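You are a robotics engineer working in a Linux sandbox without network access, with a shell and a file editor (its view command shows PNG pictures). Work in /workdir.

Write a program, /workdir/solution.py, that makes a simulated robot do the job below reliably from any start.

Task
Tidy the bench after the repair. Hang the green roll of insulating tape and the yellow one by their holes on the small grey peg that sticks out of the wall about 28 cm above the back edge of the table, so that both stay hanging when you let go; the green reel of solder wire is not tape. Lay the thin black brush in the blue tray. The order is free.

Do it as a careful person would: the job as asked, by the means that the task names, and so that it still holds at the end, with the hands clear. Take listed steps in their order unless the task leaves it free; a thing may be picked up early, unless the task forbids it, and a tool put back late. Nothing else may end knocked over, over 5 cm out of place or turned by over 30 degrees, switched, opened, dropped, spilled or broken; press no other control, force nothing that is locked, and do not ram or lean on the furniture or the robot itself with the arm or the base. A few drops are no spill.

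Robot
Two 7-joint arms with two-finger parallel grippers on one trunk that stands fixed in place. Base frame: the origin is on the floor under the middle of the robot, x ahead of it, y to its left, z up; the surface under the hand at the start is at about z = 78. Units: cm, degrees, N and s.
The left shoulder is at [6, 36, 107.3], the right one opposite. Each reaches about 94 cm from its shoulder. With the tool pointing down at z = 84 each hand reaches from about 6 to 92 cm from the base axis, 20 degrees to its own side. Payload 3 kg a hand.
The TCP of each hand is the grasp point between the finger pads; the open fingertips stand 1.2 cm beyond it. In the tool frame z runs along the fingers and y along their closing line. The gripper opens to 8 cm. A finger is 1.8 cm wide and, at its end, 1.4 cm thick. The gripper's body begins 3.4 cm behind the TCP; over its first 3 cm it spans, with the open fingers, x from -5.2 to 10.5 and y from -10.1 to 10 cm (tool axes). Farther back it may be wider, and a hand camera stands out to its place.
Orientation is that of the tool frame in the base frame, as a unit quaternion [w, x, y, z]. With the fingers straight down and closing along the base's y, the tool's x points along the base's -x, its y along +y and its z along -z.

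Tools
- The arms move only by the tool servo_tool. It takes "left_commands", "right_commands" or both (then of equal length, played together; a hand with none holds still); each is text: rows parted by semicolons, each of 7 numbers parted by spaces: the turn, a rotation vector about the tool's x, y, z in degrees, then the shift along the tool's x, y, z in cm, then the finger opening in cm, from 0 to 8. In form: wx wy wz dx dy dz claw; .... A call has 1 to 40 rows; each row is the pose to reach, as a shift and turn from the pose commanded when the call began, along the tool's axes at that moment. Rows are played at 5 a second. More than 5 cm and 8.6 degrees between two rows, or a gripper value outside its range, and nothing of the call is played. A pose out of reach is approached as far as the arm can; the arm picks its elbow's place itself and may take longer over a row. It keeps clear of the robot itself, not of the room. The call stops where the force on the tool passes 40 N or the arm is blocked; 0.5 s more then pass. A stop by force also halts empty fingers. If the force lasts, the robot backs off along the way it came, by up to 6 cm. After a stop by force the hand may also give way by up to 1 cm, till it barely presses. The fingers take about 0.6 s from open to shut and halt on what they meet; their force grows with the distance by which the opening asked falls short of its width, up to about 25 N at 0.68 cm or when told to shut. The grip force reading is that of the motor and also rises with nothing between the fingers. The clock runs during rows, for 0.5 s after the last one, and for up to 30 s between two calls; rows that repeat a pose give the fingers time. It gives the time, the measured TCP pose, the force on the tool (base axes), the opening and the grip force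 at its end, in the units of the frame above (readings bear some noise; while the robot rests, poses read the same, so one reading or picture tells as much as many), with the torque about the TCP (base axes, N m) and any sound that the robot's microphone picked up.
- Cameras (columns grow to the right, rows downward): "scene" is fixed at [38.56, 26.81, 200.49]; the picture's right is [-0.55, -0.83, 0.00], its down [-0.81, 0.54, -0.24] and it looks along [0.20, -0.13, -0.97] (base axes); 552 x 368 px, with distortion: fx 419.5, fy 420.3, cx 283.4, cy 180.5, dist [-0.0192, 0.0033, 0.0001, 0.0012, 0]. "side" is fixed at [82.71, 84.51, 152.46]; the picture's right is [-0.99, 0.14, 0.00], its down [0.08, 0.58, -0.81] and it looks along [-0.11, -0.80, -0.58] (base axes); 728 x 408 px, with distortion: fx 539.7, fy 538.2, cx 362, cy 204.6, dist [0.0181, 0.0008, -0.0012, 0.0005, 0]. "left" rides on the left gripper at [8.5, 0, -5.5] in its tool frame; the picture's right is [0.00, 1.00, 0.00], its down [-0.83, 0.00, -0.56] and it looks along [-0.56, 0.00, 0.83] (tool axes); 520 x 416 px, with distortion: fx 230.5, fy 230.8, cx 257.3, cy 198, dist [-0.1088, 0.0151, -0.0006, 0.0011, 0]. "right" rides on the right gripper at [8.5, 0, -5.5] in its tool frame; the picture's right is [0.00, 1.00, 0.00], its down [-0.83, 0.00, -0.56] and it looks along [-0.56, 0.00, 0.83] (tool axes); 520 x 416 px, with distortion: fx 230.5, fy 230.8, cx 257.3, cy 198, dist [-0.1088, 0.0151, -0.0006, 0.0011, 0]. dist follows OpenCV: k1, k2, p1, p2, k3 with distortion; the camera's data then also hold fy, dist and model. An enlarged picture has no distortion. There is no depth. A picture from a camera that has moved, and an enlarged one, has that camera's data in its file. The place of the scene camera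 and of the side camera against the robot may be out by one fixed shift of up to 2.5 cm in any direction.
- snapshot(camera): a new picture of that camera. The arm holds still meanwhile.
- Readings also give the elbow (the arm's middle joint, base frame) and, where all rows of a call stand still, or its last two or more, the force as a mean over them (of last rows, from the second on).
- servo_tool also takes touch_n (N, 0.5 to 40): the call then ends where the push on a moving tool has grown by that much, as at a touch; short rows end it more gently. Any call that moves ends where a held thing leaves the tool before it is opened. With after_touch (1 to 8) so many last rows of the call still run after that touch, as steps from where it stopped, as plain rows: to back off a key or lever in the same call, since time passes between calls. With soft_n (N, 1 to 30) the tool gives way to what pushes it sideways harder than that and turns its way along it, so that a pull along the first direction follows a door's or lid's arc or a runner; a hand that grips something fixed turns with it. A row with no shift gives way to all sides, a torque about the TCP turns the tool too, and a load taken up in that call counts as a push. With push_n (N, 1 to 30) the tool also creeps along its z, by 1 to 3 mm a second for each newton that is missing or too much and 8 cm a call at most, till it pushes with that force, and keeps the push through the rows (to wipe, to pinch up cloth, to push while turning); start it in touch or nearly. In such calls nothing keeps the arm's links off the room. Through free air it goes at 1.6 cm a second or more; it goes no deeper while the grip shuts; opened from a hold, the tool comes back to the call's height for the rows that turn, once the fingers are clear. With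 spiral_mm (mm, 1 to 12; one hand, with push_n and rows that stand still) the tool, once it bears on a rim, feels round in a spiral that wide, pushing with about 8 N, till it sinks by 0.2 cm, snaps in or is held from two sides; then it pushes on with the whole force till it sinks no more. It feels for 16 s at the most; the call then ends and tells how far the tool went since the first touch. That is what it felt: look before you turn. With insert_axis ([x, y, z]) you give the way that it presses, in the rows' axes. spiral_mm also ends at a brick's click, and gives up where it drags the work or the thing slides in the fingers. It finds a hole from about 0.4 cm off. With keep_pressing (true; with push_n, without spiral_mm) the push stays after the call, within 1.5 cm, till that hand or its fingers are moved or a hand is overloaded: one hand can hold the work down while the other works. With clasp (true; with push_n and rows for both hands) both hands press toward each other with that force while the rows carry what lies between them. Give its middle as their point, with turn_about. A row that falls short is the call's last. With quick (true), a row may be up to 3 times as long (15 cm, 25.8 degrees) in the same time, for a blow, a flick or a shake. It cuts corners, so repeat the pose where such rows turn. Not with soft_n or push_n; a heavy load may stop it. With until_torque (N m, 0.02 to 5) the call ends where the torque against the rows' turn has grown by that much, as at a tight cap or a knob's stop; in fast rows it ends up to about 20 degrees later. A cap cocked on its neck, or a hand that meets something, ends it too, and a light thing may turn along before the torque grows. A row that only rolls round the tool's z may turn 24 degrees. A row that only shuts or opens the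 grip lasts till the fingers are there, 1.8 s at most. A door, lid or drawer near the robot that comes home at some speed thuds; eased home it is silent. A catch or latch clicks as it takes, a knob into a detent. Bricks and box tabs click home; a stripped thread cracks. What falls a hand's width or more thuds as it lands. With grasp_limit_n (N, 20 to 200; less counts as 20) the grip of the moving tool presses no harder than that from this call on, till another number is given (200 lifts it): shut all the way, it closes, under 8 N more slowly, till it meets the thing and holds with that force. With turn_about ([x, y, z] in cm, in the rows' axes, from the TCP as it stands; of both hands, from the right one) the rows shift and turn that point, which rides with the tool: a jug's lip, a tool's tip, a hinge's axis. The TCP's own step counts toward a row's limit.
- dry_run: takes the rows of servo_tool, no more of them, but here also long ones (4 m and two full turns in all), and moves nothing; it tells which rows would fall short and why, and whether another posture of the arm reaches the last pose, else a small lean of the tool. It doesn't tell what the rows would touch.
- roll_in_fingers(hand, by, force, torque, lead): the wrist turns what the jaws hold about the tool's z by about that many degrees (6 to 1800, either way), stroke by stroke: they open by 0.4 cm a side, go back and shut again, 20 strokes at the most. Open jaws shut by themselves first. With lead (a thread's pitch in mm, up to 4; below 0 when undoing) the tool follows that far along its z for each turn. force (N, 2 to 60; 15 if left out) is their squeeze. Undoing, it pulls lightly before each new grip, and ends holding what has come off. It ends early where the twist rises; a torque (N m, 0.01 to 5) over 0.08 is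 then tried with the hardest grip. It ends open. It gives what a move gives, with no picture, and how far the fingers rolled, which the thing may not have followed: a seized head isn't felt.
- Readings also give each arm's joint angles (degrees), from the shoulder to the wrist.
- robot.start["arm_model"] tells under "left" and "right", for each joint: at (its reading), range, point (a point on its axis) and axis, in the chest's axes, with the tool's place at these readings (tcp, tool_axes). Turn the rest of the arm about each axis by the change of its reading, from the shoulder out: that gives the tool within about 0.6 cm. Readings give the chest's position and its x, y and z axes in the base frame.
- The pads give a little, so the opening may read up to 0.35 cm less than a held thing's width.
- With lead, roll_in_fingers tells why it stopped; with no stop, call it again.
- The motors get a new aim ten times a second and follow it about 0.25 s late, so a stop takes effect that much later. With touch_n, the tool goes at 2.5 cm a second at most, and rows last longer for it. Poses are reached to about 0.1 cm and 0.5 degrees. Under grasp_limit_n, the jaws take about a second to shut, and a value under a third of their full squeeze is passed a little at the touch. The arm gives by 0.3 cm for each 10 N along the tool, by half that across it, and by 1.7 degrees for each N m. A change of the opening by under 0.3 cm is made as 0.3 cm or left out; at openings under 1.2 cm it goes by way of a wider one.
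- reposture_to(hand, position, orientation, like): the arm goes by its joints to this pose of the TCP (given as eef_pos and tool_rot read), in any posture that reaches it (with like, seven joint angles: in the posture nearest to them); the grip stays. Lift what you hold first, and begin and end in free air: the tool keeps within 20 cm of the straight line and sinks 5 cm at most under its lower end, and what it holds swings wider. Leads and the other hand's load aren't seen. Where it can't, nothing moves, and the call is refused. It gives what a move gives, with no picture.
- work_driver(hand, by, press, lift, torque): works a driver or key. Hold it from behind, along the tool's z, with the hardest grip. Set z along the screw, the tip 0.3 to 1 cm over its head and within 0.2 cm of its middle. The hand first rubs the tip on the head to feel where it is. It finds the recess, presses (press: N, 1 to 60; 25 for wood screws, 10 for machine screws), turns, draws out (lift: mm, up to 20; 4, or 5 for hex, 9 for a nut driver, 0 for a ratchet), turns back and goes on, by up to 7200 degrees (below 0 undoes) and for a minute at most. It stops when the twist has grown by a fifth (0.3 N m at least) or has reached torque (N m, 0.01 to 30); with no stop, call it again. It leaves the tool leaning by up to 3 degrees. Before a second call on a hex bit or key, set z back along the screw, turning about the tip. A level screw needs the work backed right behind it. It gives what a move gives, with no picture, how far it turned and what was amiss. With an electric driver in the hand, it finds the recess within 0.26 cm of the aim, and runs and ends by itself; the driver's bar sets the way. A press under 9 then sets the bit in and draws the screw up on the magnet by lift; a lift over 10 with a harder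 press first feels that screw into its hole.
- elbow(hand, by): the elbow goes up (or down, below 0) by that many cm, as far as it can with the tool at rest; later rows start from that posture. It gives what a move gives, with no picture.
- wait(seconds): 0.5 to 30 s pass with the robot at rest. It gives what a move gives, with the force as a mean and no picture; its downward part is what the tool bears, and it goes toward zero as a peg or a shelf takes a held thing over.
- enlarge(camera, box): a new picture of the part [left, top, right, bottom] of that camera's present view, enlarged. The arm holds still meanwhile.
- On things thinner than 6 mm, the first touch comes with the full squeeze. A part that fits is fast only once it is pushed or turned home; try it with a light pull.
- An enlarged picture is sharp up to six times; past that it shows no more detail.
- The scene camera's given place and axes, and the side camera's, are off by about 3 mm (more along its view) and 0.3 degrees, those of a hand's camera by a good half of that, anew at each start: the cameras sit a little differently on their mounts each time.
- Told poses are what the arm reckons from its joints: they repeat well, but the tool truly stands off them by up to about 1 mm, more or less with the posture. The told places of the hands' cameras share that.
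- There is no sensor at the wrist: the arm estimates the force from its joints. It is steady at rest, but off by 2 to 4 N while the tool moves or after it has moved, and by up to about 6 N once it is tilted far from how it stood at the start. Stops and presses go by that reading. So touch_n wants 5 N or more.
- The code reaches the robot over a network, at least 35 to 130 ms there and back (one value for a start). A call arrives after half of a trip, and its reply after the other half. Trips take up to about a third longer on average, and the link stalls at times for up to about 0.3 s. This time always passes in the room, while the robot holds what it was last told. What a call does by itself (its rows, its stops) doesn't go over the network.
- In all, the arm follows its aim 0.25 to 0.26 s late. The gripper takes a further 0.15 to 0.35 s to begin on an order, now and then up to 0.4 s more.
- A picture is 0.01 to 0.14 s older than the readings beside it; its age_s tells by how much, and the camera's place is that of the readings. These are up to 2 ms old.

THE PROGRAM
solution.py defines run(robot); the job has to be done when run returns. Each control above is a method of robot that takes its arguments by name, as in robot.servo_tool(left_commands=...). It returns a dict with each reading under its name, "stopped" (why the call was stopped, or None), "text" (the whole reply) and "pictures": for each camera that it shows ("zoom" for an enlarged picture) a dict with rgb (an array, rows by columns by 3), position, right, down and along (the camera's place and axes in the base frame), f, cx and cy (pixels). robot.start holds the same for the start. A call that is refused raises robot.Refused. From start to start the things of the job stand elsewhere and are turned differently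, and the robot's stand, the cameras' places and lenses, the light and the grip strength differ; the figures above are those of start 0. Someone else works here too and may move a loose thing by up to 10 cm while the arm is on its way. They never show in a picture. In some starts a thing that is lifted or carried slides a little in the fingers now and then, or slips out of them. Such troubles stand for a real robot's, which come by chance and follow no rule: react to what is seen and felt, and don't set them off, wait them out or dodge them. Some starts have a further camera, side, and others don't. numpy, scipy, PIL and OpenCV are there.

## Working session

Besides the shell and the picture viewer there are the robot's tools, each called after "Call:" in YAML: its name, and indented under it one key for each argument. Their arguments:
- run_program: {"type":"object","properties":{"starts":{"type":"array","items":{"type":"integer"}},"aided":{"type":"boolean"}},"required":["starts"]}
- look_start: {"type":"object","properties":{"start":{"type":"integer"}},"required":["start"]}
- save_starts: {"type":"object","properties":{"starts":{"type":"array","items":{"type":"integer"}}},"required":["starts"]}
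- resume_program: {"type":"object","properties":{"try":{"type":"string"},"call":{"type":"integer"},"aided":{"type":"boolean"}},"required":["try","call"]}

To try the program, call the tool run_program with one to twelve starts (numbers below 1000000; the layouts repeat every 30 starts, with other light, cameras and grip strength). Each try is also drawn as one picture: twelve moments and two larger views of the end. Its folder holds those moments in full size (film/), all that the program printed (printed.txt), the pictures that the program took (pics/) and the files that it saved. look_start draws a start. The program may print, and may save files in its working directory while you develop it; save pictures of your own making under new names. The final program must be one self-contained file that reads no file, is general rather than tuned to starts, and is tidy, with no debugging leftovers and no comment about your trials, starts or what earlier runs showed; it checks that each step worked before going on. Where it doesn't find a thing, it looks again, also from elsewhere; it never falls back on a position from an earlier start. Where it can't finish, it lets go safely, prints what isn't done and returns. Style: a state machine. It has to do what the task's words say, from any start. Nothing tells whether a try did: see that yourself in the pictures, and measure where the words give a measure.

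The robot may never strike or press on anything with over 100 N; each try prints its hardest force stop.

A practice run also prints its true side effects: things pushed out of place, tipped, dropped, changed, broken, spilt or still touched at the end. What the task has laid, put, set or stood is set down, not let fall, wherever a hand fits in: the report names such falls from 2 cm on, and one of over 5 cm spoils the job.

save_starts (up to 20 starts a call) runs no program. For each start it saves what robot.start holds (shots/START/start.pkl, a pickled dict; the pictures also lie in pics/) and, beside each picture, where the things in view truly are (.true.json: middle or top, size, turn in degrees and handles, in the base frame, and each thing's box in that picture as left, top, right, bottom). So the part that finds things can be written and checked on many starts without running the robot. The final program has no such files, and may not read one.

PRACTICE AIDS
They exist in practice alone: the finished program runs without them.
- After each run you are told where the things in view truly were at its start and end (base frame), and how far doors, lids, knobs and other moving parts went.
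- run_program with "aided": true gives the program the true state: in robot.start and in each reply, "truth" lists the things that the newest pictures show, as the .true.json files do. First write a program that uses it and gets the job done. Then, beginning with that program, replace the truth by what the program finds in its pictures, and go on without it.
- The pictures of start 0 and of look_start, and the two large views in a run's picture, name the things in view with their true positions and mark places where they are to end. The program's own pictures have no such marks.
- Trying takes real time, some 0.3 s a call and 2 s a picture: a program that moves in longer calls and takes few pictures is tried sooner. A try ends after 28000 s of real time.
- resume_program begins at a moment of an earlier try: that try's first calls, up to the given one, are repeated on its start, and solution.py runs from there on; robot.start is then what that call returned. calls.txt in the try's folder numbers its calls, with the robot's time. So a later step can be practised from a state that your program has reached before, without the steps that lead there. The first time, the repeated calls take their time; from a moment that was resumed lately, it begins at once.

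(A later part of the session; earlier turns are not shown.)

```bash
cd /workdir; cat dev/parts/a_base.py dev/parts/d_brush.py
```

```text
"""Hang both rolls of insulating tape on the wall peg and lay the brush in the blue tray.

The left hand hangs the rolls and the right hand lays the brush. Things are found by fitting their
shapes to camera pictures, and are looked at again before every grip and every release.
Units are cm, degrees and N. Places are in the base frame unless said otherwise.
"""
import itertools
from dataclasses import dataclass
from enum import Enum, auto
from typing import NamedTuple

import cv2
import numpy as np
from scipy import ndimage
from scipy.spatial import cKDTree
from scipy.spatial.transform import Rotation

X, Y, UP = np.eye(3)
TABLE_Z = 78.0
PEG_Z = TABLE_Z + 28.0

ROLL_RADIUS, ROLL_HALF, CORE_RADIUS, HOLE_RADIUS = 3.1, 0.9, 2.07, 1.7
BRUSH_HALF, BRUSH_NECK, HANDLE_RADIUS, HEAD_RADIUS, BRUSH_HEIGHT = 7.75, 4.3, 0.48, 0.7, 0.8
TRAY_HALF, TRAY_RIM, TRAY_FLOOR = np.array([10.0, 13.0]), 3.5, 0.3
FLANGE_RADIUS, ROD_RADIUS = 1.4, 0.3
PEG_BEND, PEG_TIP = (6.55, 0.4), (7.77, 1.4)  # out from the flange, and up
PEG_SAG = 1.2  # how far the middle of a hanging roll is below that of the flange


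# ---------------------------------------------------------------- geometry

def unit(v):
    return v / np.maximum(np.linalg.norm(v, axis=-1, keepdims=True), 1e-9)


def angle(a, b):
    return np.degrees(np.arccos(np.clip(unit(a) @ unit(b), -1, 1)))


def turn(axis, degrees):
    return Rotation.from_rotvec(unit(axis) * degrees, degrees=True).as_matrix()


def heading(degrees):
    return turn(UP, degrees) @ X


def orient(yaw=0, pitch=0, roll=0):
    """Tool axes as columns: fingers down, rolled, pitched forward, then yawed."""
    return turn(UP, yaw) @ turn(Y, -pitch) @ np.diag([-1.0, 1, -1]) @ turn(UP, roll)


def ring(axis, count):
    """Unit vectors all round an axis."""
    first = unit(np.cross(axis, np.eye(3)[np.argmin(np.abs(axis))]))
    t = np.linspace(0, 2 * np.pi, count, endpoint=False)[:, None]
    return np.cos(t) * first + np.sin(t) * np.cross(axis, first)


def square(half, step):
    """The offsets (x, y, 0) of a square grid; rows run along x and columns along y."""
    ticks = step * np.arange(-round(half / step), round(half / step) + 1)
    return np.stack(np.meshgrid(ticks, ticks, [0.0], indexing='ij'), -1)[:, :, 0]


def at_height(place, z):
    return np.array([place[0], place[1], z], float)


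def rod_sides(a, b, radius, eye, count):
    """Points along both edges of a round rod from a to b, as the eye sees it."""
    line = np.linspace(a, b, count)
    aside = radius * unit(np.cross(b - a, eye - line))
    return np.vstack([line + aside, line - aside])


class Pose(NamedTuple):
    """A place of the TCP with the tool's axes as columns."""
    at: np.ndarray
    axes: np.ndarray

    def to_tool(self, points):
        return (points - self.at) @ self.axes

    def to_base(self, points):
        return self.at + np.asarray(points) @ self.axes.T

    def backed(self, distance):
        return Pose(self.at - distance * self.axes[:, 2], self.axes)

    def raised(self, distance):
        return Pose(self.at + distance * UP, self.axes)

    def off(self, other):
        """How far apart two poses are, with ten degrees counted as a centimetre."""
        swing = np.degrees(np.arccos(np.clip((np.trace(self.axes.T @ other.axes) - 1) / 2, -1, 1)))
        return max(np.linalg.norm(self.at - other.at), swing / 10)


class Thing(NamedTuple):
    """A roll, the brush, the peg's flange or the tray, with how well the pictures bear it out."""
    centre: np.ndarray
    axis: np.ndarray
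    score: float = 0.0

    def in_tool(self, pose):
        return Thing(pose.to_tool(self.centre), self.axis @ pose.axes, self.score)

    def in_base(self, pose):
        return Thing(pose.to_base(self.centre), pose.axes @ self.axis, self.score)


def best_of(things):
    return max(things, key=lambda thing: thing.score, default=Thing(np.zeros(3), UP))


def finger_boxes(opening):
    """The fingers as boxes (low corner, high corner) in the tool frame."""
    inner = opening / 2
    boxes = [((-0.95, inner, -1.0), (0.95, inner + 1.45, 1.2)),
             ((-1.1, inner + 0.4, -3.4), (1.1, inner + 2.7, -1.0))]
    mirrored = [((lo[0], -hi[1], lo[2]), (hi[0], -lo[1], hi[2])) for lo, hi in boxes]
    return np.array(boxes + mirrored)


BODY_BOXES = np.array([((-2.4, -10.2, -5.0), (2.4, 10.2, -3.7)),     # palm
                       ((-3.3, -10.4, -11.0), (3.3, 10.4, -5.0)),
                       ((-5.3, -3.0, -11.0), (10.6, 3.0, -3.4)),     # camera and its bracket
                       ((-6.0, -6.0, -25.0), (6.0, 6.0, -11.0))])    # wrist


# ---------------------------------------------------------------- pictures

class View:
    """A picture with its camera model. `clear` marks the pixels that the camera's own hand leaves free."""

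    def __init__(self, picture, camera, gain=1.0, hand=None, opening=8.0):
        self.source = camera, gain, hand, opening
        self.rgb = cv2.GaussianBlur(picture['rgb'].astype(np.float32), (0, 0), 0.6) * np.float32(gain)
        self.eye = np.array(picture['position'], float)
        self.axes = np.array([picture['right'], picture['down'], picture['along']], float)
        self.focal = np.array([picture['f'], picture.get('fy', picture['f'])], float)
        self.middle = np.array([picture['cx'], picture['cy']], float)
        self.lens = np.array(picture.get('dist', np.zeros(5)), float)
        self.size = np.array(self.rgb.shape[1::-1])
        self.clear = np.ones(self.rgb.shape[:2], np.float32)
        if hand is not None:
            self._hide_hand(hand, opening)

    def _hide_hand(self, hand, opening):
        u, v = np.meshgrid(np.arange(0, self.size[0], 2.0), np.arange(0, self.size[1], 2.0))
        rays, eye = self.rays(np.stack([u, v], -1)) @ hand.axes, hand.to_tool(self.eye)
        hit = np.zeros(u.shape, bool)
        for box in [*finger_boxes(opening), BODY_BOXES[0]]:
            enter, leave = np.sort((box - eye)[:, None, None] / (rays + 1e-9), axis=0)
            hit |= (enter.max(-1) < leave.min(-1)) & (leave.min(-1) > 0)
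        hit = ndimage.binary_dilation(hit, iterations=2)
        self.clear = cv2.resize(np.float32(~hit), tuple(self.size), interpolation=cv2.INTER_NEAREST)

    def project(self, points):
        """Pixels of points; far outside the picture for points that the camera can't see."""
        local = (points - self.eye) @ self.axes.T
        x, y = np.moveaxis(local[..., :2] / np.maximum(local[..., 2:], 1e-3), -1, 0)
        r2 = np.minimum(x * x + y * y, 4.0)
        k1, k2, p1, p2, k3 = self.lens
        radial = 1 + r2 * (k1 + r2 * (k2 + r2 * k3))
        bent = np.stack([x * radial + 2 * p1 * x * y + p2 * (r2 + 2 * x * x),
                         y * radial + 2 * p2 * x * y + p1 * (r2 + 2 * y * y)], -1)
        return np.where((r2 < 4.0)[..., None], bent * self.focal + self.middle, -1e4)

    def rays(self, pixels):
        pixels = np.asarray(pixels, float)
        matrix = np.array([[self.focal[0], 0, self.middle[0]], [0, self.focal[1], self.middle[1]], [0, 0, 1]])
        flat = cv2.undistortPoints(pixels.reshape(-1, 1, 2), matrix, self.lens).reshape(pixels.shape)
        return unit(np.concatenate([flat, np.ones_like(flat[..., :1])], -1) @ self.axes)

    def on_level(self, pixel, z):
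        ray = self.rays(pixel)
        return self.eye + ray * (z - self.eye[2]) / min(ray[2], -1e-3)

    def pixel_size(self, point):
        return max((point - self.eye) @ self.axes[2], 1.0) / self.focal[0]

    def sample(self, image, points):
        """Values of an image of this view at the points; zero outside it."""
        pixels = self.project(points).astype(np.float32)
        values = cv2.remap(image, pixels.reshape(-1, pixels.shape[-2], 2), None, cv2.INTER_LINEAR)
        return values.reshape(pixels.shape[:-1] + image.shape[2:])

    def blueness(self):
        red, _, blue = np.moveaxis(self.rgb, -1, 0)
        return (blue - red) / (blue + red + 10)

    def sees(self, points):
        return self.sample(self.clear, points) > 0.99

    def share(self, mask, points):
        """The share of the visible points that fall on a mask."""
        seen = self.sees(points)
        return float(self.sample(np.float32(mask), points)[seen].mean()) if seen.any() else 0.0


def enlarged(robot, view, point, radius):
    """An enlarged picture of what lies round a point, from a camera that has not moved since the view."""
    half = max(radius / view.pixel_size(point), 35)
    middle = np.clip(view.project(point), 20, view.size - 20)
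    box = np.concatenate([np.maximum(middle - half, 0), np.minimum(middle + half, view.size)])
    reply = robot.enlarge(camera=view.source[0], box=[int(edge) for edge in box])
    return View(reply['pictures']['zoom'], *view.source)


def white_gain(picture):
    """Channel gains that turn the palm, at the foot of a hand camera's picture, neutral."""
    height, width = picture['rgb'].shape[:2]
    palm = np.median(picture['rgb'][height - 20:height - 4, width // 8:-width // 8].reshape(-1, 3), axis=0) + 1
    return np.clip(palm.mean() / palm, 0.85, 1.18)


def signed_distance(mask):
    """Pixels to the edge of a mask, below zero inside it."""
    outside, inside = (cv2.distanceTransform(np.uint8(m), cv2.DIST_L2, cv2.DIST_MASK_PRECISE) for m in (~mask, mask))
    return cv2.GaussianBlur(np.clip(np.where(mask, 0.5 - inside, outside - 0.5), -300, 300), (0, 0), 0.8)


def fit_outline(outline, start, fields, hold_z=0.0, hold_axis=0.0, reach=1.0):
    """Moves a thing until its outline lies on the edges in all views.

    `fields` pairs each view with its distance to the edges. `hold_z` and `hold_axis` keep the
    height and the tilt near their first values, and `reach` is how far off the start may be.
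    """
    centre, axis = start.centre.copy(), start.axis.copy()
    probes = np.vstack([np.zeros(3), 0.03 * np.eye(3)])[:, None]
    for tolerance in np.geomspace(reach, 0.12, 16):
        normal, pull = np.diag([0.3, 0.3, 0.3, 2, 2, 2]), np.zeros(6)
        for view, field in fields:
            points = outline(centre, axis, view.eye)
            points = points[view.sees(points)]
            if len(points) < 8:
                continue
            values = view.sample(field, points + probes) * view.pixel_size(centre)
            slope = np.clip((values[1:] - values[0]).T / 0.03, -1.5, 1.5)
            rows = np.hstack([slope, np.cross(points - centre, slope)])
            weighted = rows.T / (1 + (values[0] / tolerance) ** 2) ** 2
            normal, pull = normal + weighted @ rows, pull - weighted @ values[0]
        tilt = np.hstack([np.zeros(3), np.cross(axis, UP)])
        normal[2, 2] += hold_z
        pull[2] += hold_z * (start.centre[2] - centre[2])
        if abs(start.axis[2]) > 0.99:
            normal[3:5, 3:5] += hold_axis * np.eye(2)
            pull[3:] += hold_axis * np.cross(axis, start.axis)
        else:
            normal += hold_axis * np.outer(tilt, tilt)
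            pull += hold_axis * tilt * (start.axis[2] - axis[2])
        step = np.linalg.solve(normal, pull)
        centre, axis = centre + step[:3], Rotation.from_rotvec(step[3:]).apply(axis)
    return Thing(centre, axis)


def outline_match(points, view, field, slack=0.15):
    """The share of the visible outline points that lie on an edge."""
    points = points[view.sees(points)]
    if len(points) < 8:
        return 0.0
    return float(np.mean(np.abs(view.sample(field, points)) < 0.8 + slack / view.pixel_size(points.mean(0))))


class Finder:
    """Fits a kind of thing to its colour in some views. Subclasses give `masks`, `outline` and `rate`."""

    def __init__(self, views):
        self.views = views
        self.field_sets = [[(view, signed_distance(mask)) for view, mask in zip(views, masks)]
                           for masks in zip(*map(self.masks, views))]

    def fit(self, guess, **options):
        """The best fit from a guess; the first kind of mask is trusted most."""
        fits = []
        for rank, fields in enumerate(self.field_sets):
            thing = fit_outline(self.outline, guess, fields, **options)
            marks, weights = np.transpose([self.rate(thing, view, field) for view, field in fields])
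            score = marks @ weights / max(weights.sum(), 1e-6)
            fits.append(thing._replace(score=score * (0.94 if rank else 1.0)))
            if score > 0.9:
                break
        return best_of(fits)

    def along_sight(self, place, z):
        """Where a thing that the first view shows at `place` would be if it were at height z."""
        eye = self.views[0].eye
        return eye + (place - eye) * (z - eye[2]) / (place[2] - eye[2])


# ---------------------------------------------------------------- the brush

def brush_parts(centre, axis, eye, radii):
    """The outline of the brush's handle, of its head, and of its two ends."""
    tail, neck, nose = (centre + along * axis for along in (-BRUSH_HALF, BRUSH_NECK, BRUSH_HALF))
    across = np.linspace(-0.3, 0.3, 5)[:, None] * unit(np.cross(axis, eye - centre))
    return (rod_sides(tail + 0.3 * axis, neck - 0.4 * axis, radii[0], eye, 22),
            rod_sides(neck + 0.4 * axis, nose - 0.3 * axis, radii[1], eye, 10),
            np.vstack([tail + across, nose + across]))


class BrushFinder(Finder):
    """Finds the brush: a straight black bar of the right length with a wider head. Its axis runs to the head."""

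    FLAT, ON_SIDE = (HANDLE_RADIUS, HEAD_RADIUS), (0.27, 0.6)  # half the width of its handle and of its head
    radii = FLAT

    @staticmethod
    def masks(view):
        blueness, light = view.blueness(), view.rgb.mean(-1)
        light = light / max(np.median(light[view.clear > 0]), 1) if view.clear.any() else light
        return [(blueness > -0.2) & (blueness < blue) & (light < bright)
                for blue, bright in ((0.12, 0.9), (0.11, 1.4), (0.06, 0.75), (0.19, 0.75))]

    def outline(self, centre, axis, eye):
        return np.vstack(brush_parts(centre, axis, eye, self.radii))

    def rate(self, brush, view, field):
        """How well a view shows the brush against a blue ground (0 to 1), and how much that view counts."""
        spine = brush.centre + np.linspace(0.4 - BRUSH_HALF, BRUSH_HALF - 0.4, 40)[:, None] * brush.axis
        seen = view.sees(spine).mean()
        if seen < 0.3:
            return 0.0, 0.0
        handle, head, ends = (outline_match(part, view, field, slack) for part, slack in
                              zip(brush_parts(brush.centre, brush.axis, view.eye, self.radii), (0.1, 0.1, 0.5)))
        flanks = np.split(rod_sides(spine[0], spine[-1], 1.3, view.eye, 20), 2)
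        apart = min(view.share((view.blueness() > 0.1) & (field > 0), flank) for flank in flanks)
        shape = (0.5 * handle + 0.25 * head + 0.25 * ends) ** 1.5
        return view.share(field < 0, spine) ** 2 * shape * min(0.6 + apart, 1.0), seen

    def fit(self, guess, **options):
        """The brush lying flat, or else on its side."""
        self.radii = self.FLAT
        flat = super().fit(guess, **options)
        if flat.score > 0.75:
            return flat
        self.radii = self.ON_SIDE
        return best_of([flat, super().fit(guess, **options)])

    def bars(self, near, within, count=4):
        """The places on the table that look most like a lone black bar; near ones are favoured."""
        view, field = self.field_sets[0][0]
        grid = at_height(near, TABLE_Z + BRUSH_HEIGHT) + square(within + BRUSH_HALF, 0.25)
        black = view.sample(np.float32(field < 0) * view.clear, grid)
        offsets, yaws, responses = square(BRUSH_HALF + 2, 0.25), np.arange(0, 180, 3), []
        for yaw in yaws:
            along, across = np.abs(offsets @ heading(yaw)), np.abs(offsets @ heading(yaw + 90))
            parts = ((1.0, (along < BRUSH_HALF) & (across < 0.45)),
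                     (-0.9, (along < BRUSH_HALF) & (np.abs(across - 1.3) < 0.4)),
                     (-0.3, (np.abs(along - BRUSH_HALF - 0.9) < 0.6) & (across < 0.6)))
            responses.append(cv2.filter2D(black, -1, np.float32(sum(w * part / part.sum() for w, part in parts)),
                                          borderType=cv2.BORDER_CONSTANT))
        best, which = np.max(responses, 0), np.argmax(responses, 0)
        peaks = (best == ndimage.maximum_filter(best, 25)) & (best > 0.2)
        bars = [Thing(grid[i, j], heading(yaws[which[i, j]]), best[i, j]) for i, j in np.argwhere(peaks)]
        return sorted(bars, key=lambda bar: 0.01 * np.linalg.norm(bar.centre - near) - bar.score)[:count]

    def fit_bar(self, bar):
        """The brush where a bar was seen: lying on the table, or else propped on something."""
        best = best_of(self.fit(bar._replace(axis=way * bar.axis), hold_z=1e3, hold_axis=1e5) for way in (1, -1))
        if best.score > 0.85 or len(self.views) == 1:
            return best
        raised = [Thing(self.along_sight(bar.centre, TABLE_Z + height), way * bar.axis)
                  for height in (1.0, 2.5, 4.5) for way in (1, -1)]
        free = best_of(self.fit(guess) for guess in raised)
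        return free if free.score > best.score + 0.04 and free.centre[2] > TABLE_Z + BRUSH_HEIGHT else best

    def search(self, near, within):
        return best_of(self.fit_bar(bar) for bar in self.bars(near, within))


# ---------------------------------------------------------------- the tray

def tray_axes(tray):
    """Columns: across the tray, along it, and up."""
    return np.stack([tray.axis, np.cross(UP, tray.axis), UP], 1)


def tray_walls(tray):
    """Points on the tray's walls, which are too plain to show in a survey."""
    offsets = square(TRAY_HALF[1], 0.2).reshape(-1, 3)
    beyond = (np.abs(offsets[:, :2]) - TRAY_HALF).max(1)
    rim = tray.centre + offsets[np.abs(beyond + 0.2) < 0.3] @ tray_axes(tray).T
    return np.vstack([rim - down * UP for down in (0, 0.3, 0.6, 0.9, 1.5)])


def match_tray(view, near, within, yaws, step):
    """The best place for the tray's rim: plain blue inside it, and the patterned cloth just outside."""
    offsets = np.abs(square(TRAY_HALF[1] + 2, step)[..., :2]) - TRAY_HALF
    inside = offsets.max(-1) < -0.5
    blue = np.float32(view.blueness() > 0.15) * view.clear
    trays = []
    for yaw in yaws:
        grid = at_height(near, TABLE_Z + TRAY_RIM) + square(within + TRAY_HALF[1] + 2, step) @ turn(UP, yaw).T
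        shade = cv2.GaussianBlur(np.log(view.sample(view.rgb, grid).mean(-1) + 10), (0, 0), 0.2 / step)
        rough = [np.clip(np.abs(slope) / 0.15, 0, 1) for slope in np.gradient(shade, step)]
        layers = [(view.sample(blue, grid) * (1 - np.maximum(*rough)), inside / inside.sum())]
        for run in (0, 1):
            beyond = offsets[..., 1 - run]
            band = (np.abs(beyond) < 1.3) & (offsets[..., run] < -2)
            layers.append((rough[run], band * np.clip(beyond / step, -1, 1) / band.sum()))
        response = sum(cv2.filter2D(np.float32(layer), -1, np.float32(kernel), borderType=cv2.BORDER_CONSTANT)
                       for layer, kernel in layers)
        peak = np.unravel_index(np.argmax(response), response.shape)
        trays.append(Thing(grid[peak], heading(yaw), float(response[peak])))
    return best_of(trays)


def search_tray(view, near, within):
    rough = match_tray(view, near, within, np.arange(-90, 90, 6), 0.4)
    yaw = np.degrees(np.arctan2(rough.axis[1], rough.axis[0]))
    return match_tray(view, rough.centre, 2, yaw + np.arange(-5, 6), 0.15)
```

```bash
cd /workdir; cat dev/parts/e_cloud.py dev/parts/f_arm.py
```

```text
# ---------------------------------------------------------------- what stands round a thing

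def survey(views, near, half=21.0, step=0.2):
    """Points on the surfaces round a place, found where views from different spots look alike."""
    def texture(view, points):
        shade = view.sample(view.rgb.mean(-1), points)
        shade = np.tanh((shade - cv2.GaussianBlur(shade, (0, 0), 1.5)) / 3)
        return shade, cv2.GaussianBlur(shade * shade, (0, 0), 1.8) + 0.03

    first, heights = views[0], TABLE_Z + np.arange(-1.0, 15, 0.33)
    table = at_height(near, TABLE_Z) + square(half, step)
    drift = (table - first.eye) / (TABLE_Z - first.eye[2])
    shade, power = texture(first, table)
    likeness = []
    for z in heights:
        layer, marks = table + drift * (z - TABLE_Z), []
        for view in views[1:]:
            other, other_power = texture(view, layer)
            mark = cv2.GaussianBlur(shade * other, (0, 0), 1.8) / np.sqrt(power * other_power)
            marks.append(np.where(view.sees(layer), mark, 0.3))
        likeness.append(np.sort(marks, 0)[1:].mean(0))
    likeness = ndimage.gaussian_filter(np.array(likeness), (0.6, 0.7, 0.7))
    level = likeness[1:-1].argmax(0) + 1
    below, best, above = (np.take_along_axis(likeness, level[None] + k, 0)[0] for k in (-1, 0, 1))
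    rival = np.where(np.abs(np.arange(len(heights))[:, None, None] - level) > 5, likeness, -1).max(0)
    z = heights[level] + 0.33 * np.clip((above - below) / np.maximum(4 * best - 2 * (above + below), 1e-3), -0.5, 0.5)
    sure = first.sees(table) & (best > 0.45) & (best > rival + 0.12)
    without_specks = cv2.filterSpeckles(np.int16(np.where(sure, 10 * z, 0)), 0, 50, 4)[0]
    sure = (without_specks > 0) & (np.abs(z - ndimage.median_filter(z, 7)) < 0.5)
    points = (table + drift * (z - TABLE_Z)[..., None])[sure]
    low = points[points[:, 2] < TABLE_Z + 0.6, 2]
    return points + UP * (TABLE_Z - np.median(low)) if len(low) > 500 else points


def obstacles_in(points):
    """The points that stand above the table; what rises to the survey's top is taken to go on upward."""
    tall = points[points[:, 2] > TABLE_Z + 12]
    return np.vstack([points[points[:, 2] > TABLE_Z + 0.4]] + [tall + rise * UP for rise in (4, 8, 12)])


def apart_from_roll(points, roll):
    along = (points - roll.centre) @ roll.axis
    out = np.linalg.norm(points - roll.centre - along[:, None] * roll.axis, axis=1)
    return points[(out > ROLL_RADIUS + 0.85) | (np.abs(along) > ROLL_HALF + 0.9)]


def apart_from_brush(points, brush):
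    along = np.clip((points - brush.centre) @ brush.axis, -BRUSH_HALF, BRUSH_HALF)
    return points[np.linalg.norm(points - brush.centre - along[:, None] * brush.axis, axis=1) > 1.25]


def vacated(points, place):
    """The surfaces once the roll has left this place, with a block wherever the survey found nothing."""
    points = np.vstack([points, at_height(place, TABLE_Z) + square(ROLL_RADIUS, 0.2).reshape(-1, 3)])
    cells = at_height(place, TABLE_Z + 8) + square(27, 0.6).reshape(-1, 3)
    return np.vstack([points, cells[cKDTree(points[:, :2]).query(cells[:, :2])[0] > 2.0]])


def lowest_corner(pose, boxes):
    return pose.at[2] + (boxes * pose.axes[2]).min(1).sum(1).min()


def crowding(pose, openings, obstacles):
    """How hard the hand, coming in along its z, would run into things; about 1 for a graze."""
    fingers = np.vstack([finger_boxes(opening) for opening in openings])
    if lowest_corner(pose, fingers) < TABLE_Z + 0.1 or lowest_corner(pose, BODY_BOXES) < TABLE_Z + 1:
        return np.inf
    local, cost = pose.to_tool(obstacles), 0.0
    for boxes, margin, weight in ((fingers, 0.5, 0.02), (BODY_BOXES, 1.0, 0.03)):
        low, high = boxes[:, :1], boxes[:, 1:]
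        close = local[np.all(local < boxes.max((0, 1)) + margin, axis=1)]
        gap = np.maximum((close - high).max(-1), (low - close)[..., :2].max(-1)).min(0)
        cost += weight * np.sum(np.clip(1 - gap / margin, 0, 2) ** 2)
    return cost


# ---------------------------------------------------------------- ways to grip and to set down

class Plan(NamedTuple):
    """A pose at which to grip or let go, the opening to use there, and what speaks against it."""
    pose: Pose
    opening: float
    cost: float


def axes_from(closing, pointing):
    return np.stack([np.cross(closing, pointing), closing, pointing], 1)


def lifted_clear(pose, floor, opening):
    """The pose, raised as far as the fingertips need to clear a floor."""
    return pose.raised(max(floor + 0.2 - lowest_corner(pose, finger_boxes(opening)), 0))


def roll_grips(roll, points):
    """Grips across the roll's outside: best along its axis, with the fingertips over ground that was seen."""
    ground = cKDTree(np.vstack([points, 1e3 * X])[:, :2])
    tips = np.array([[x, y, 1.2] for x in (-0.7, 0, 0.7) for y in (-5.3, -4.5, 4.5, 5.3)])
    for closing, lean in itertools.product(ring(roll.axis, 24), range(-90, 91, 15)):
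        pointing = turn(closing, lean) @ -roll.axis
        slant = angle(pointing, -UP)
        if slant > 46:
            continue
        for depth in (0.3, 0.6, 1.0, 1.35):
            pose = lifted_clear(Pose(roll.centre - depth * pointing, axes_from(closing, pointing)), TABLE_Z, 8)
            shallow = pose.to_tool(roll.centre)[2] - 0.55
            unseen = np.mean(ground.query(pose.to_base(tips)[:, :2])[0] > 0.25)
            cost = 0.03 * min(abs(lean), 45) + 1.5 * (abs(lean) > 15) + 0.015 * slant
            cost += shallow + 3 * max(shallow, 0) ** 2 + 4 * unseen
            if shallow < 0.9:
                yield Plan(pose, 8.0, cost)
                yield Plan(pose, 7.3, cost + 0.4)


def roll_rests(held, points, near):
    """Poses that set a held roll down on bare table, as flat as the hand can."""
    spots = (at_height(near, TABLE_Z) + square(12, 1.5)).reshape(-1, 3)
    table = points[np.abs(points[:, 2] - TABLE_Z) < 0.4]
    room = cKDTree(np.vstack([obstacles_in(points), 1e3 * X])[:, :2]).query(spots[:, :2], k=6)[0][:, -1]
    bare = cKDTree(table[:, :2]).query_ball_point(spots[:, :2], 5.0, return_length=True) / 1960
    costs = np.maximum(6.5 - room, 0) + 4 * np.maximum(0.8 - bare, 0) + 0.05 * np.linalg.norm(spots - near, axis=1)
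    for spot in np.argsort(costs)[:4]:
        for yaw, pitch in itertools.product(range(-120, 121, 30), (0, 15, 30, 42, -15, -30)):
            axes = orient(yaw, pitch)
            upright = abs((axes @ held.axis)[2])
            height = ROLL_HALF * upright + ROLL_RADIUS * np.sqrt(max(1 - upright ** 2, 0)) + 0.15
            pose = lifted_clear(Pose(spots[spot] + height * UP - axes @ held.centre, axes), TABLE_Z, 8)
            if upright > 0.4:
                yield Plan(pose, 8.0, costs[spot] + height + 0.01 * abs(pitch))


def brush_grips(brush):
    """Grips across the handle and square to it; best near the brush's middle."""
    level = unit(np.cross(UP, brush.axis))
    pointing = unit(np.cross(level, brush.axis))
    for way, along, depth in itertools.product((1, -1), (0.5, 2.3, -1.5, -3.5, -5.0, -6.5), (0.6, 1.0)):
        at = brush.centre + along * brush.axis - depth * pointing
        pose = lifted_clear(Pose(at, axes_from(way * level, pointing)), TABLE_Z, 4)
        for opening in (3.6, 2.2):
            yield Plan(pose, opening, 0.25 * abs(along - 0.5) + 2 * (depth - 0.6) + 0.4 * (opening < 3))


def open_side(brush, points):
    """The level direction across the brush in which less stands beside it."""
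    level = unit(np.cross(UP, brush.axis))
    offsets = obstacles_in(points) - brush.centre
    beside = offsets[np.abs(offsets @ brush.axis) < BRUSH_HALF] @ level
    return -level if np.sign(beside[np.abs(beside) < 5]).sum() > 0 else level


def brush_touches(brush, side):
    """Poses that have the shut fingertips a little below the handle's top, with their narrow way across it."""
    for way, along, aside in itertools.product((1, -1), (0.5, 2.3, -1.5, -3.5), (0, 0.3, 0.6, 0.9)):
        at = brush.centre + along * brush.axis + aside * side + UP
        yield Plan(Pose(at, axes_from(way * np.cross(side, UP), -UP)), 0.0, 0.25 * abs(along - 0.5) + 2 * aside)


def floor_blue(view, floor):
    """Marks the pixels that are about as strongly blue as most points of the tray's floor."""
    strength = view.rgb[..., 2] - view.rgb[..., 0]
    seen = view.sees(floor)
    return strength > 0.42 * (np.median(view.sample(strength, floor)[seen]) if seen.any() else np.inf)


def tray_floor(view, tray):
    """Points on the tray's floor: those that are bare, and those on which something lies."""
    offsets = square(TRAY_HALF[1], 0.2)
    grid = at_height(tray.centre, TABLE_Z + TRAY_FLOOR) + offsets @ tray_axes(tray).T
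    inside = np.all(np.abs(offsets[..., :2]) < TRAY_HALF - 1.5, axis=-1) & view.sees(grid)
    taken = ndimage.binary_opening(view.sample(np.float32(floor_blue(view, grid[inside])), grid) < 0.5)
    return grid[inside & ~taken], grid[inside & taken]


def brush_rests(held, tray, taken):
    """Poses that lay a held brush on the tray's floor, with it and the fingers clear of walls and contents."""
    def wall_room(points):
        return (TRAY_HALF - 0.4 - np.abs((points - tray.centre) @ tray_axes(tray))[..., :2]).min(-1)

    contents = cKDTree(np.vstack([taken, 1e3 * X])[:, :2])
    spine = held.centre + np.linspace(-BRUSH_HALF, BRUSH_HALF, 21)[:, None] * held.axis
    tips, knuckles = (np.array([[x, y, 0] for x in (-0.9, 0.9) for y in (-out, out)]) for out in (2.4, 3.3))
    height = TABLE_Z + TRAY_FLOOR + 1.35
    spots = (at_height(tray.centre, height) + square(10, 0.4) @ tray_axes(tray).T).reshape(-1, 1, 3)
    for yaw in range(0, 360, 15):
        axes = tray_axes(tray) @ orient(yaw)
        brush_at, tips_at, knuckles_at = (spots + part @ axes.T for part in (spine, tips, knuckles))
        walls = np.minimum(wall_room(brush_at).min(1) - 1.2, wall_room(knuckles_at).min(1))
        things = np.minimum(contents.query(brush_at[..., :2])[0].min(1) - HEAD_RADIUS - 0.5,
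                            contents.query(tips_at[..., :2])[0].min(1))
        costs = np.where(walls > 0.3, 2 * np.clip(1.1 - walls, 0, 1) + 2 * np.clip(0.9 - things, 0, 1.5), np.inf)
        costs += 0.02 * np.linalg.norm(spots[:, 0] - tray.centre, axis=1)
        for _ in range(3):
            best = np.argmin(costs)
            yield Plan(Pose(spots[best, 0], axes), 1.9, costs[best])
            costs[np.linalg.norm(spots[:, 0] - spots[best], axis=1) < 4] = np.inf


def carrying_height(held, start, end, points):
    """The lowest height of the TCP at which the held brush clears the tray's rim and all else on its way."""
    track = cKDTree(np.linspace(start, end, 30)[:, :2])
    sweep = BRUSH_HALF + abs(held.centre[0]) + 0.5
    heights = np.sort(np.append(points[track.query(points[:, :2])[0] < sweep, 2], TABLE_Z))
    hang = max(held.centre[2] + BRUSH_HALF * abs(held.axis[2]) + HEAD_RADIUS, 1.2)
    return max(heights[-25:][0], TABLE_Z + TRAY_RIM + 0.3) + hang + 1.2


def floor_unchanged(view, hand, bare, taken):
    """Whether, to both sides of the held brush, the tray's floor is still blue where it was bare and only there."""
    def blue_share(points, otherwise):
        points = points[np.abs(unit(points - view.eye) @ hand.axes[:, 1]) > 0.2]
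        enough = len(points) > 150 and view.sees(points).sum() > 150
        return view.share(floor_blue(view, bare), points) if enough else otherwise

    return blue_share(bare, 1) > 0.88 and blue_share(taken, 0) < 0.35


def lies_in(tray, brush):
    ends = (brush.centre + np.outer((-BRUSH_HALF, BRUSH_HALF), brush.axis) - tray.centre) @ tray_axes(tray)
    return bool(np.all(np.abs(ends[:, :2]) < TRAY_HALF - 0.2) and np.all(ends[:, 2] < -0.8))


# ---------------------------------------------------------------- an arm and its camera

class Setback(Exception):
    """A step did not work; the message says what was seen or felt."""
    COST = 1  # in tries


class NotFound(Setback):
    """A thing was looked for from every lookout, in vain."""
    COST = 7


class Arm:
    CAMERA = np.array([8.5, 0, -5.5])
    MAX_STRETCH = 71.5  # the elbow is straight at 72 cm, and may lock there

    def __init__(self, robot, side):
        self.robot, self.side = robot, side
        self.reading = robot.start
        self.shoulder = np.array([6.0, 36.0 if side == 'left' else -36.0, 107.3])
        self.parked = Pose(self.shoulder * [1, 1.15, 1] + [42, 0, 10], orient())
        self.posture = robot.start[side + '_joint angles']
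        self.opening = 8.0
        self.gain = None
        self.trail = []  # the poses that lead back out to free air

    @property
    def pose(self):
        w, x, y, z = self.reading[self.side + '_tool_rot']
        axes = Rotation.from_quat([x, y, z, w]).as_matrix()
        return Pose(np.array(self.reading[self.side + '_eef_pos'], float), axes)

    @property
    def width(self):
        return self.reading[self.side + '_width']

    def stretch(self, pose):
        """How far from the shoulder the wrist has to be for a pose."""
        hub = pose.backed(20.7).at - self.shoulder
        return np.hypot(hub @ pose.axes[:, 2], np.linalg.norm(np.cross(hub, pose.axes[:, 2])) - 8.8)

    def drawn_in(self, pose, spare=0.0):
        """The pose, moved toward the shoulder as far as it takes to keep the elbow bent."""
        excess = max(self.stretch(pose) + spare - self.MAX_STRETCH, 0)
        return Pose(pose.at - excess * unit(pose.at - self.shoulder), pose.axes)

    def _rows(self, poses):
        here = self.pose
        rows = [(*Rotation.from_matrix(here.axes.T @ pose.axes).as_rotvec(degrees=True),
                 *here.to_tool(pose.at), self.opening) for pose in poses]
        return {self.side + '_commands': ';'.join(' '.join(f'{value:.3f}' for value in row) for row in rows)}

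    def _path(self, goals, step):
        poses = [self.pose]
        for goal in goals:
            last = poses[-1]
            swing = Rotation.from_matrix(last.axes.T @ goal.axes).as_rotvec(degrees=True)
            count = int(max(np.linalg.norm(swing) / 7, np.linalg.norm(goal.at - last.at) / step)) + 1
            poses += [Pose(last.at + part * (goal.at - last.at),
                           last.axes @ Rotation.from_rotvec(part * swing, degrees=True).as_matrix())
                      for part in np.arange(1, count + 1) / count]
        return [self.drawn_in(pose) for pose in poses[1:]]

    def move(self, *goals, step=3.0, **forces):
        """Goes straight from pose to pose. With touch_n it may end at that force; other stops are setbacks."""
        poses = self._path(goals, step)
        for first in range(0, len(poses), 24):
            self.reading = self.robot.servo_tool(**self._rows(poses[first:first + 24]), **forces)
            stop = self.reading['stopped']
            if stop and 'touch_n' in forces and 'the force on the tool' in stop:
                return
            if stop:
                raise Setback(stop.split(';')[0])

    def go(self, *goals, **options):
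        """Moves, and makes sure that the hand has arrived."""
        self.move(*goals, **options)
        if self.pose.off(goals[-1]) > 0.3:
            self.move(goals[-1], **options)
        if self.pose.off(goals[-1]) > 0.8:
            raise Setback(f'the {self.side} hand fell short of its aim')

    def advance(self, *goals):
        """Goes in among things, and remembers the way out."""
        for goal in goals:
            self.trail.append(self.pose)
            self.go(goal)

    def feel(self, goal, touch=9, step=0.4):
        """Goes slowly toward a pose until something is touched; tells how far short of it the hand ended."""
        self.trail.append(self.pose)
        self.move(goal, step=step, touch_n=touch)
        return np.linalg.norm(self.pose.at - goal.at)

    def retreat(self, steps=None):
        """Goes back along the way that it came in."""
        for _ in range(len(self.trail) if steps is None else steps):
            self.move(self.trail[-1], step=2.0)
            self.trail.pop()

    def jaws(self, opening):
        self.opening = opening
        self.reading = self.robot.servo_tool(**self._rows([self.pose]))

    def reaches(self, *goals):
        """Whether the arm can follow these poses one after another."""
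        if max(map(self.stretch, goals)) > self.MAX_STRETCH:
            return False
        try:
            return 'short' not in self.robot.dry_run(**self._rows(goals))['text']
        except self.robot.Refused:
            return False

    def park(self):
        self.opening = 8.0
        self.move(self.parked)
        twisted = np.abs(np.subtract(self.reading[self.side + '_joint angles'], self.posture)[[2, 4]]).max() > 70
        if twisted or self.pose.off(self.parked) > 2:
            x, y, z, w = Rotation.from_matrix(self.parked.axes).as_quat().tolist()
            self.reading = self.robot.reposture_to(hand=self.side, position=self.parked.at.tolist(),
                                                   orientation=[w, x, y, z], like=self.posture)

    def strain(self, pose):
        """A cost for turning the wrist far or folding the arm tight; infinite past the arm's range."""
        out, facing = pose.at - self.shoulder, np.cross(pose.axes[:, 1], UP)
        wrist = (np.degrees(np.arctan2(facing[1], facing[0]) - np.arctan2(out[1], out[0])) + 180) % 360 - 180
        if not -100 < wrist < 110 or self.stretch(pose) > self.MAX_STRETCH:
            return np.inf
        return 0.003 * abs(wrist) + 0.15 * max(30 - np.linalg.norm(out[:2]), 0)

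    def look(self):
        picture = self.robot.snapshot(camera=self.side)['pictures'][self.side]
        if self.gain is None:
            self.gain = white_gain(picture)
        return View(picture, self.side, self.gain, self.pose, self.width)

    def vantage(self, place, back=7.0, aside=0.0):
        """A pose high over the bench from which a place is in the free part of the picture."""
        eye = np.array([np.clip(place[0] - back, 20, 68), place[1] + aside, TABLE_Z + 32])
        axes = orient(0, np.clip(np.degrees(np.arctan2(place[0] - eye[0], 31)) - 23, -25, 25))
        return self.drawn_in(Pose(eye - axes @ self.CAMERA, axes), spare=3)

    def look_from(self, pose):
        self.opening = 8.0
        self.move(self.drawn_in(pose, spare=0.7))
        return self.look()

    def look_round(self, place, back=7.0):
        """Five views of a place from spots close together. The first is from the middle, where the hand ends."""
        middle = self.vantage(place, back)
        shifts = -4 * X, -5 * Y, 3.5 * X, 5 * Y, 0
        return [self.look_from(Pose(middle.at + shift, middle.axes)) for shift in shifts][::-1]

    def look_aslant(self, place, apart):
        """Views of a place from spots further apart, each given while the hand is still there."""
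        for back, aside in (7, apart), (7 + apart, 0), (7, -apart):
            yield self.look_from(self.vantage(place, back, aside))
```

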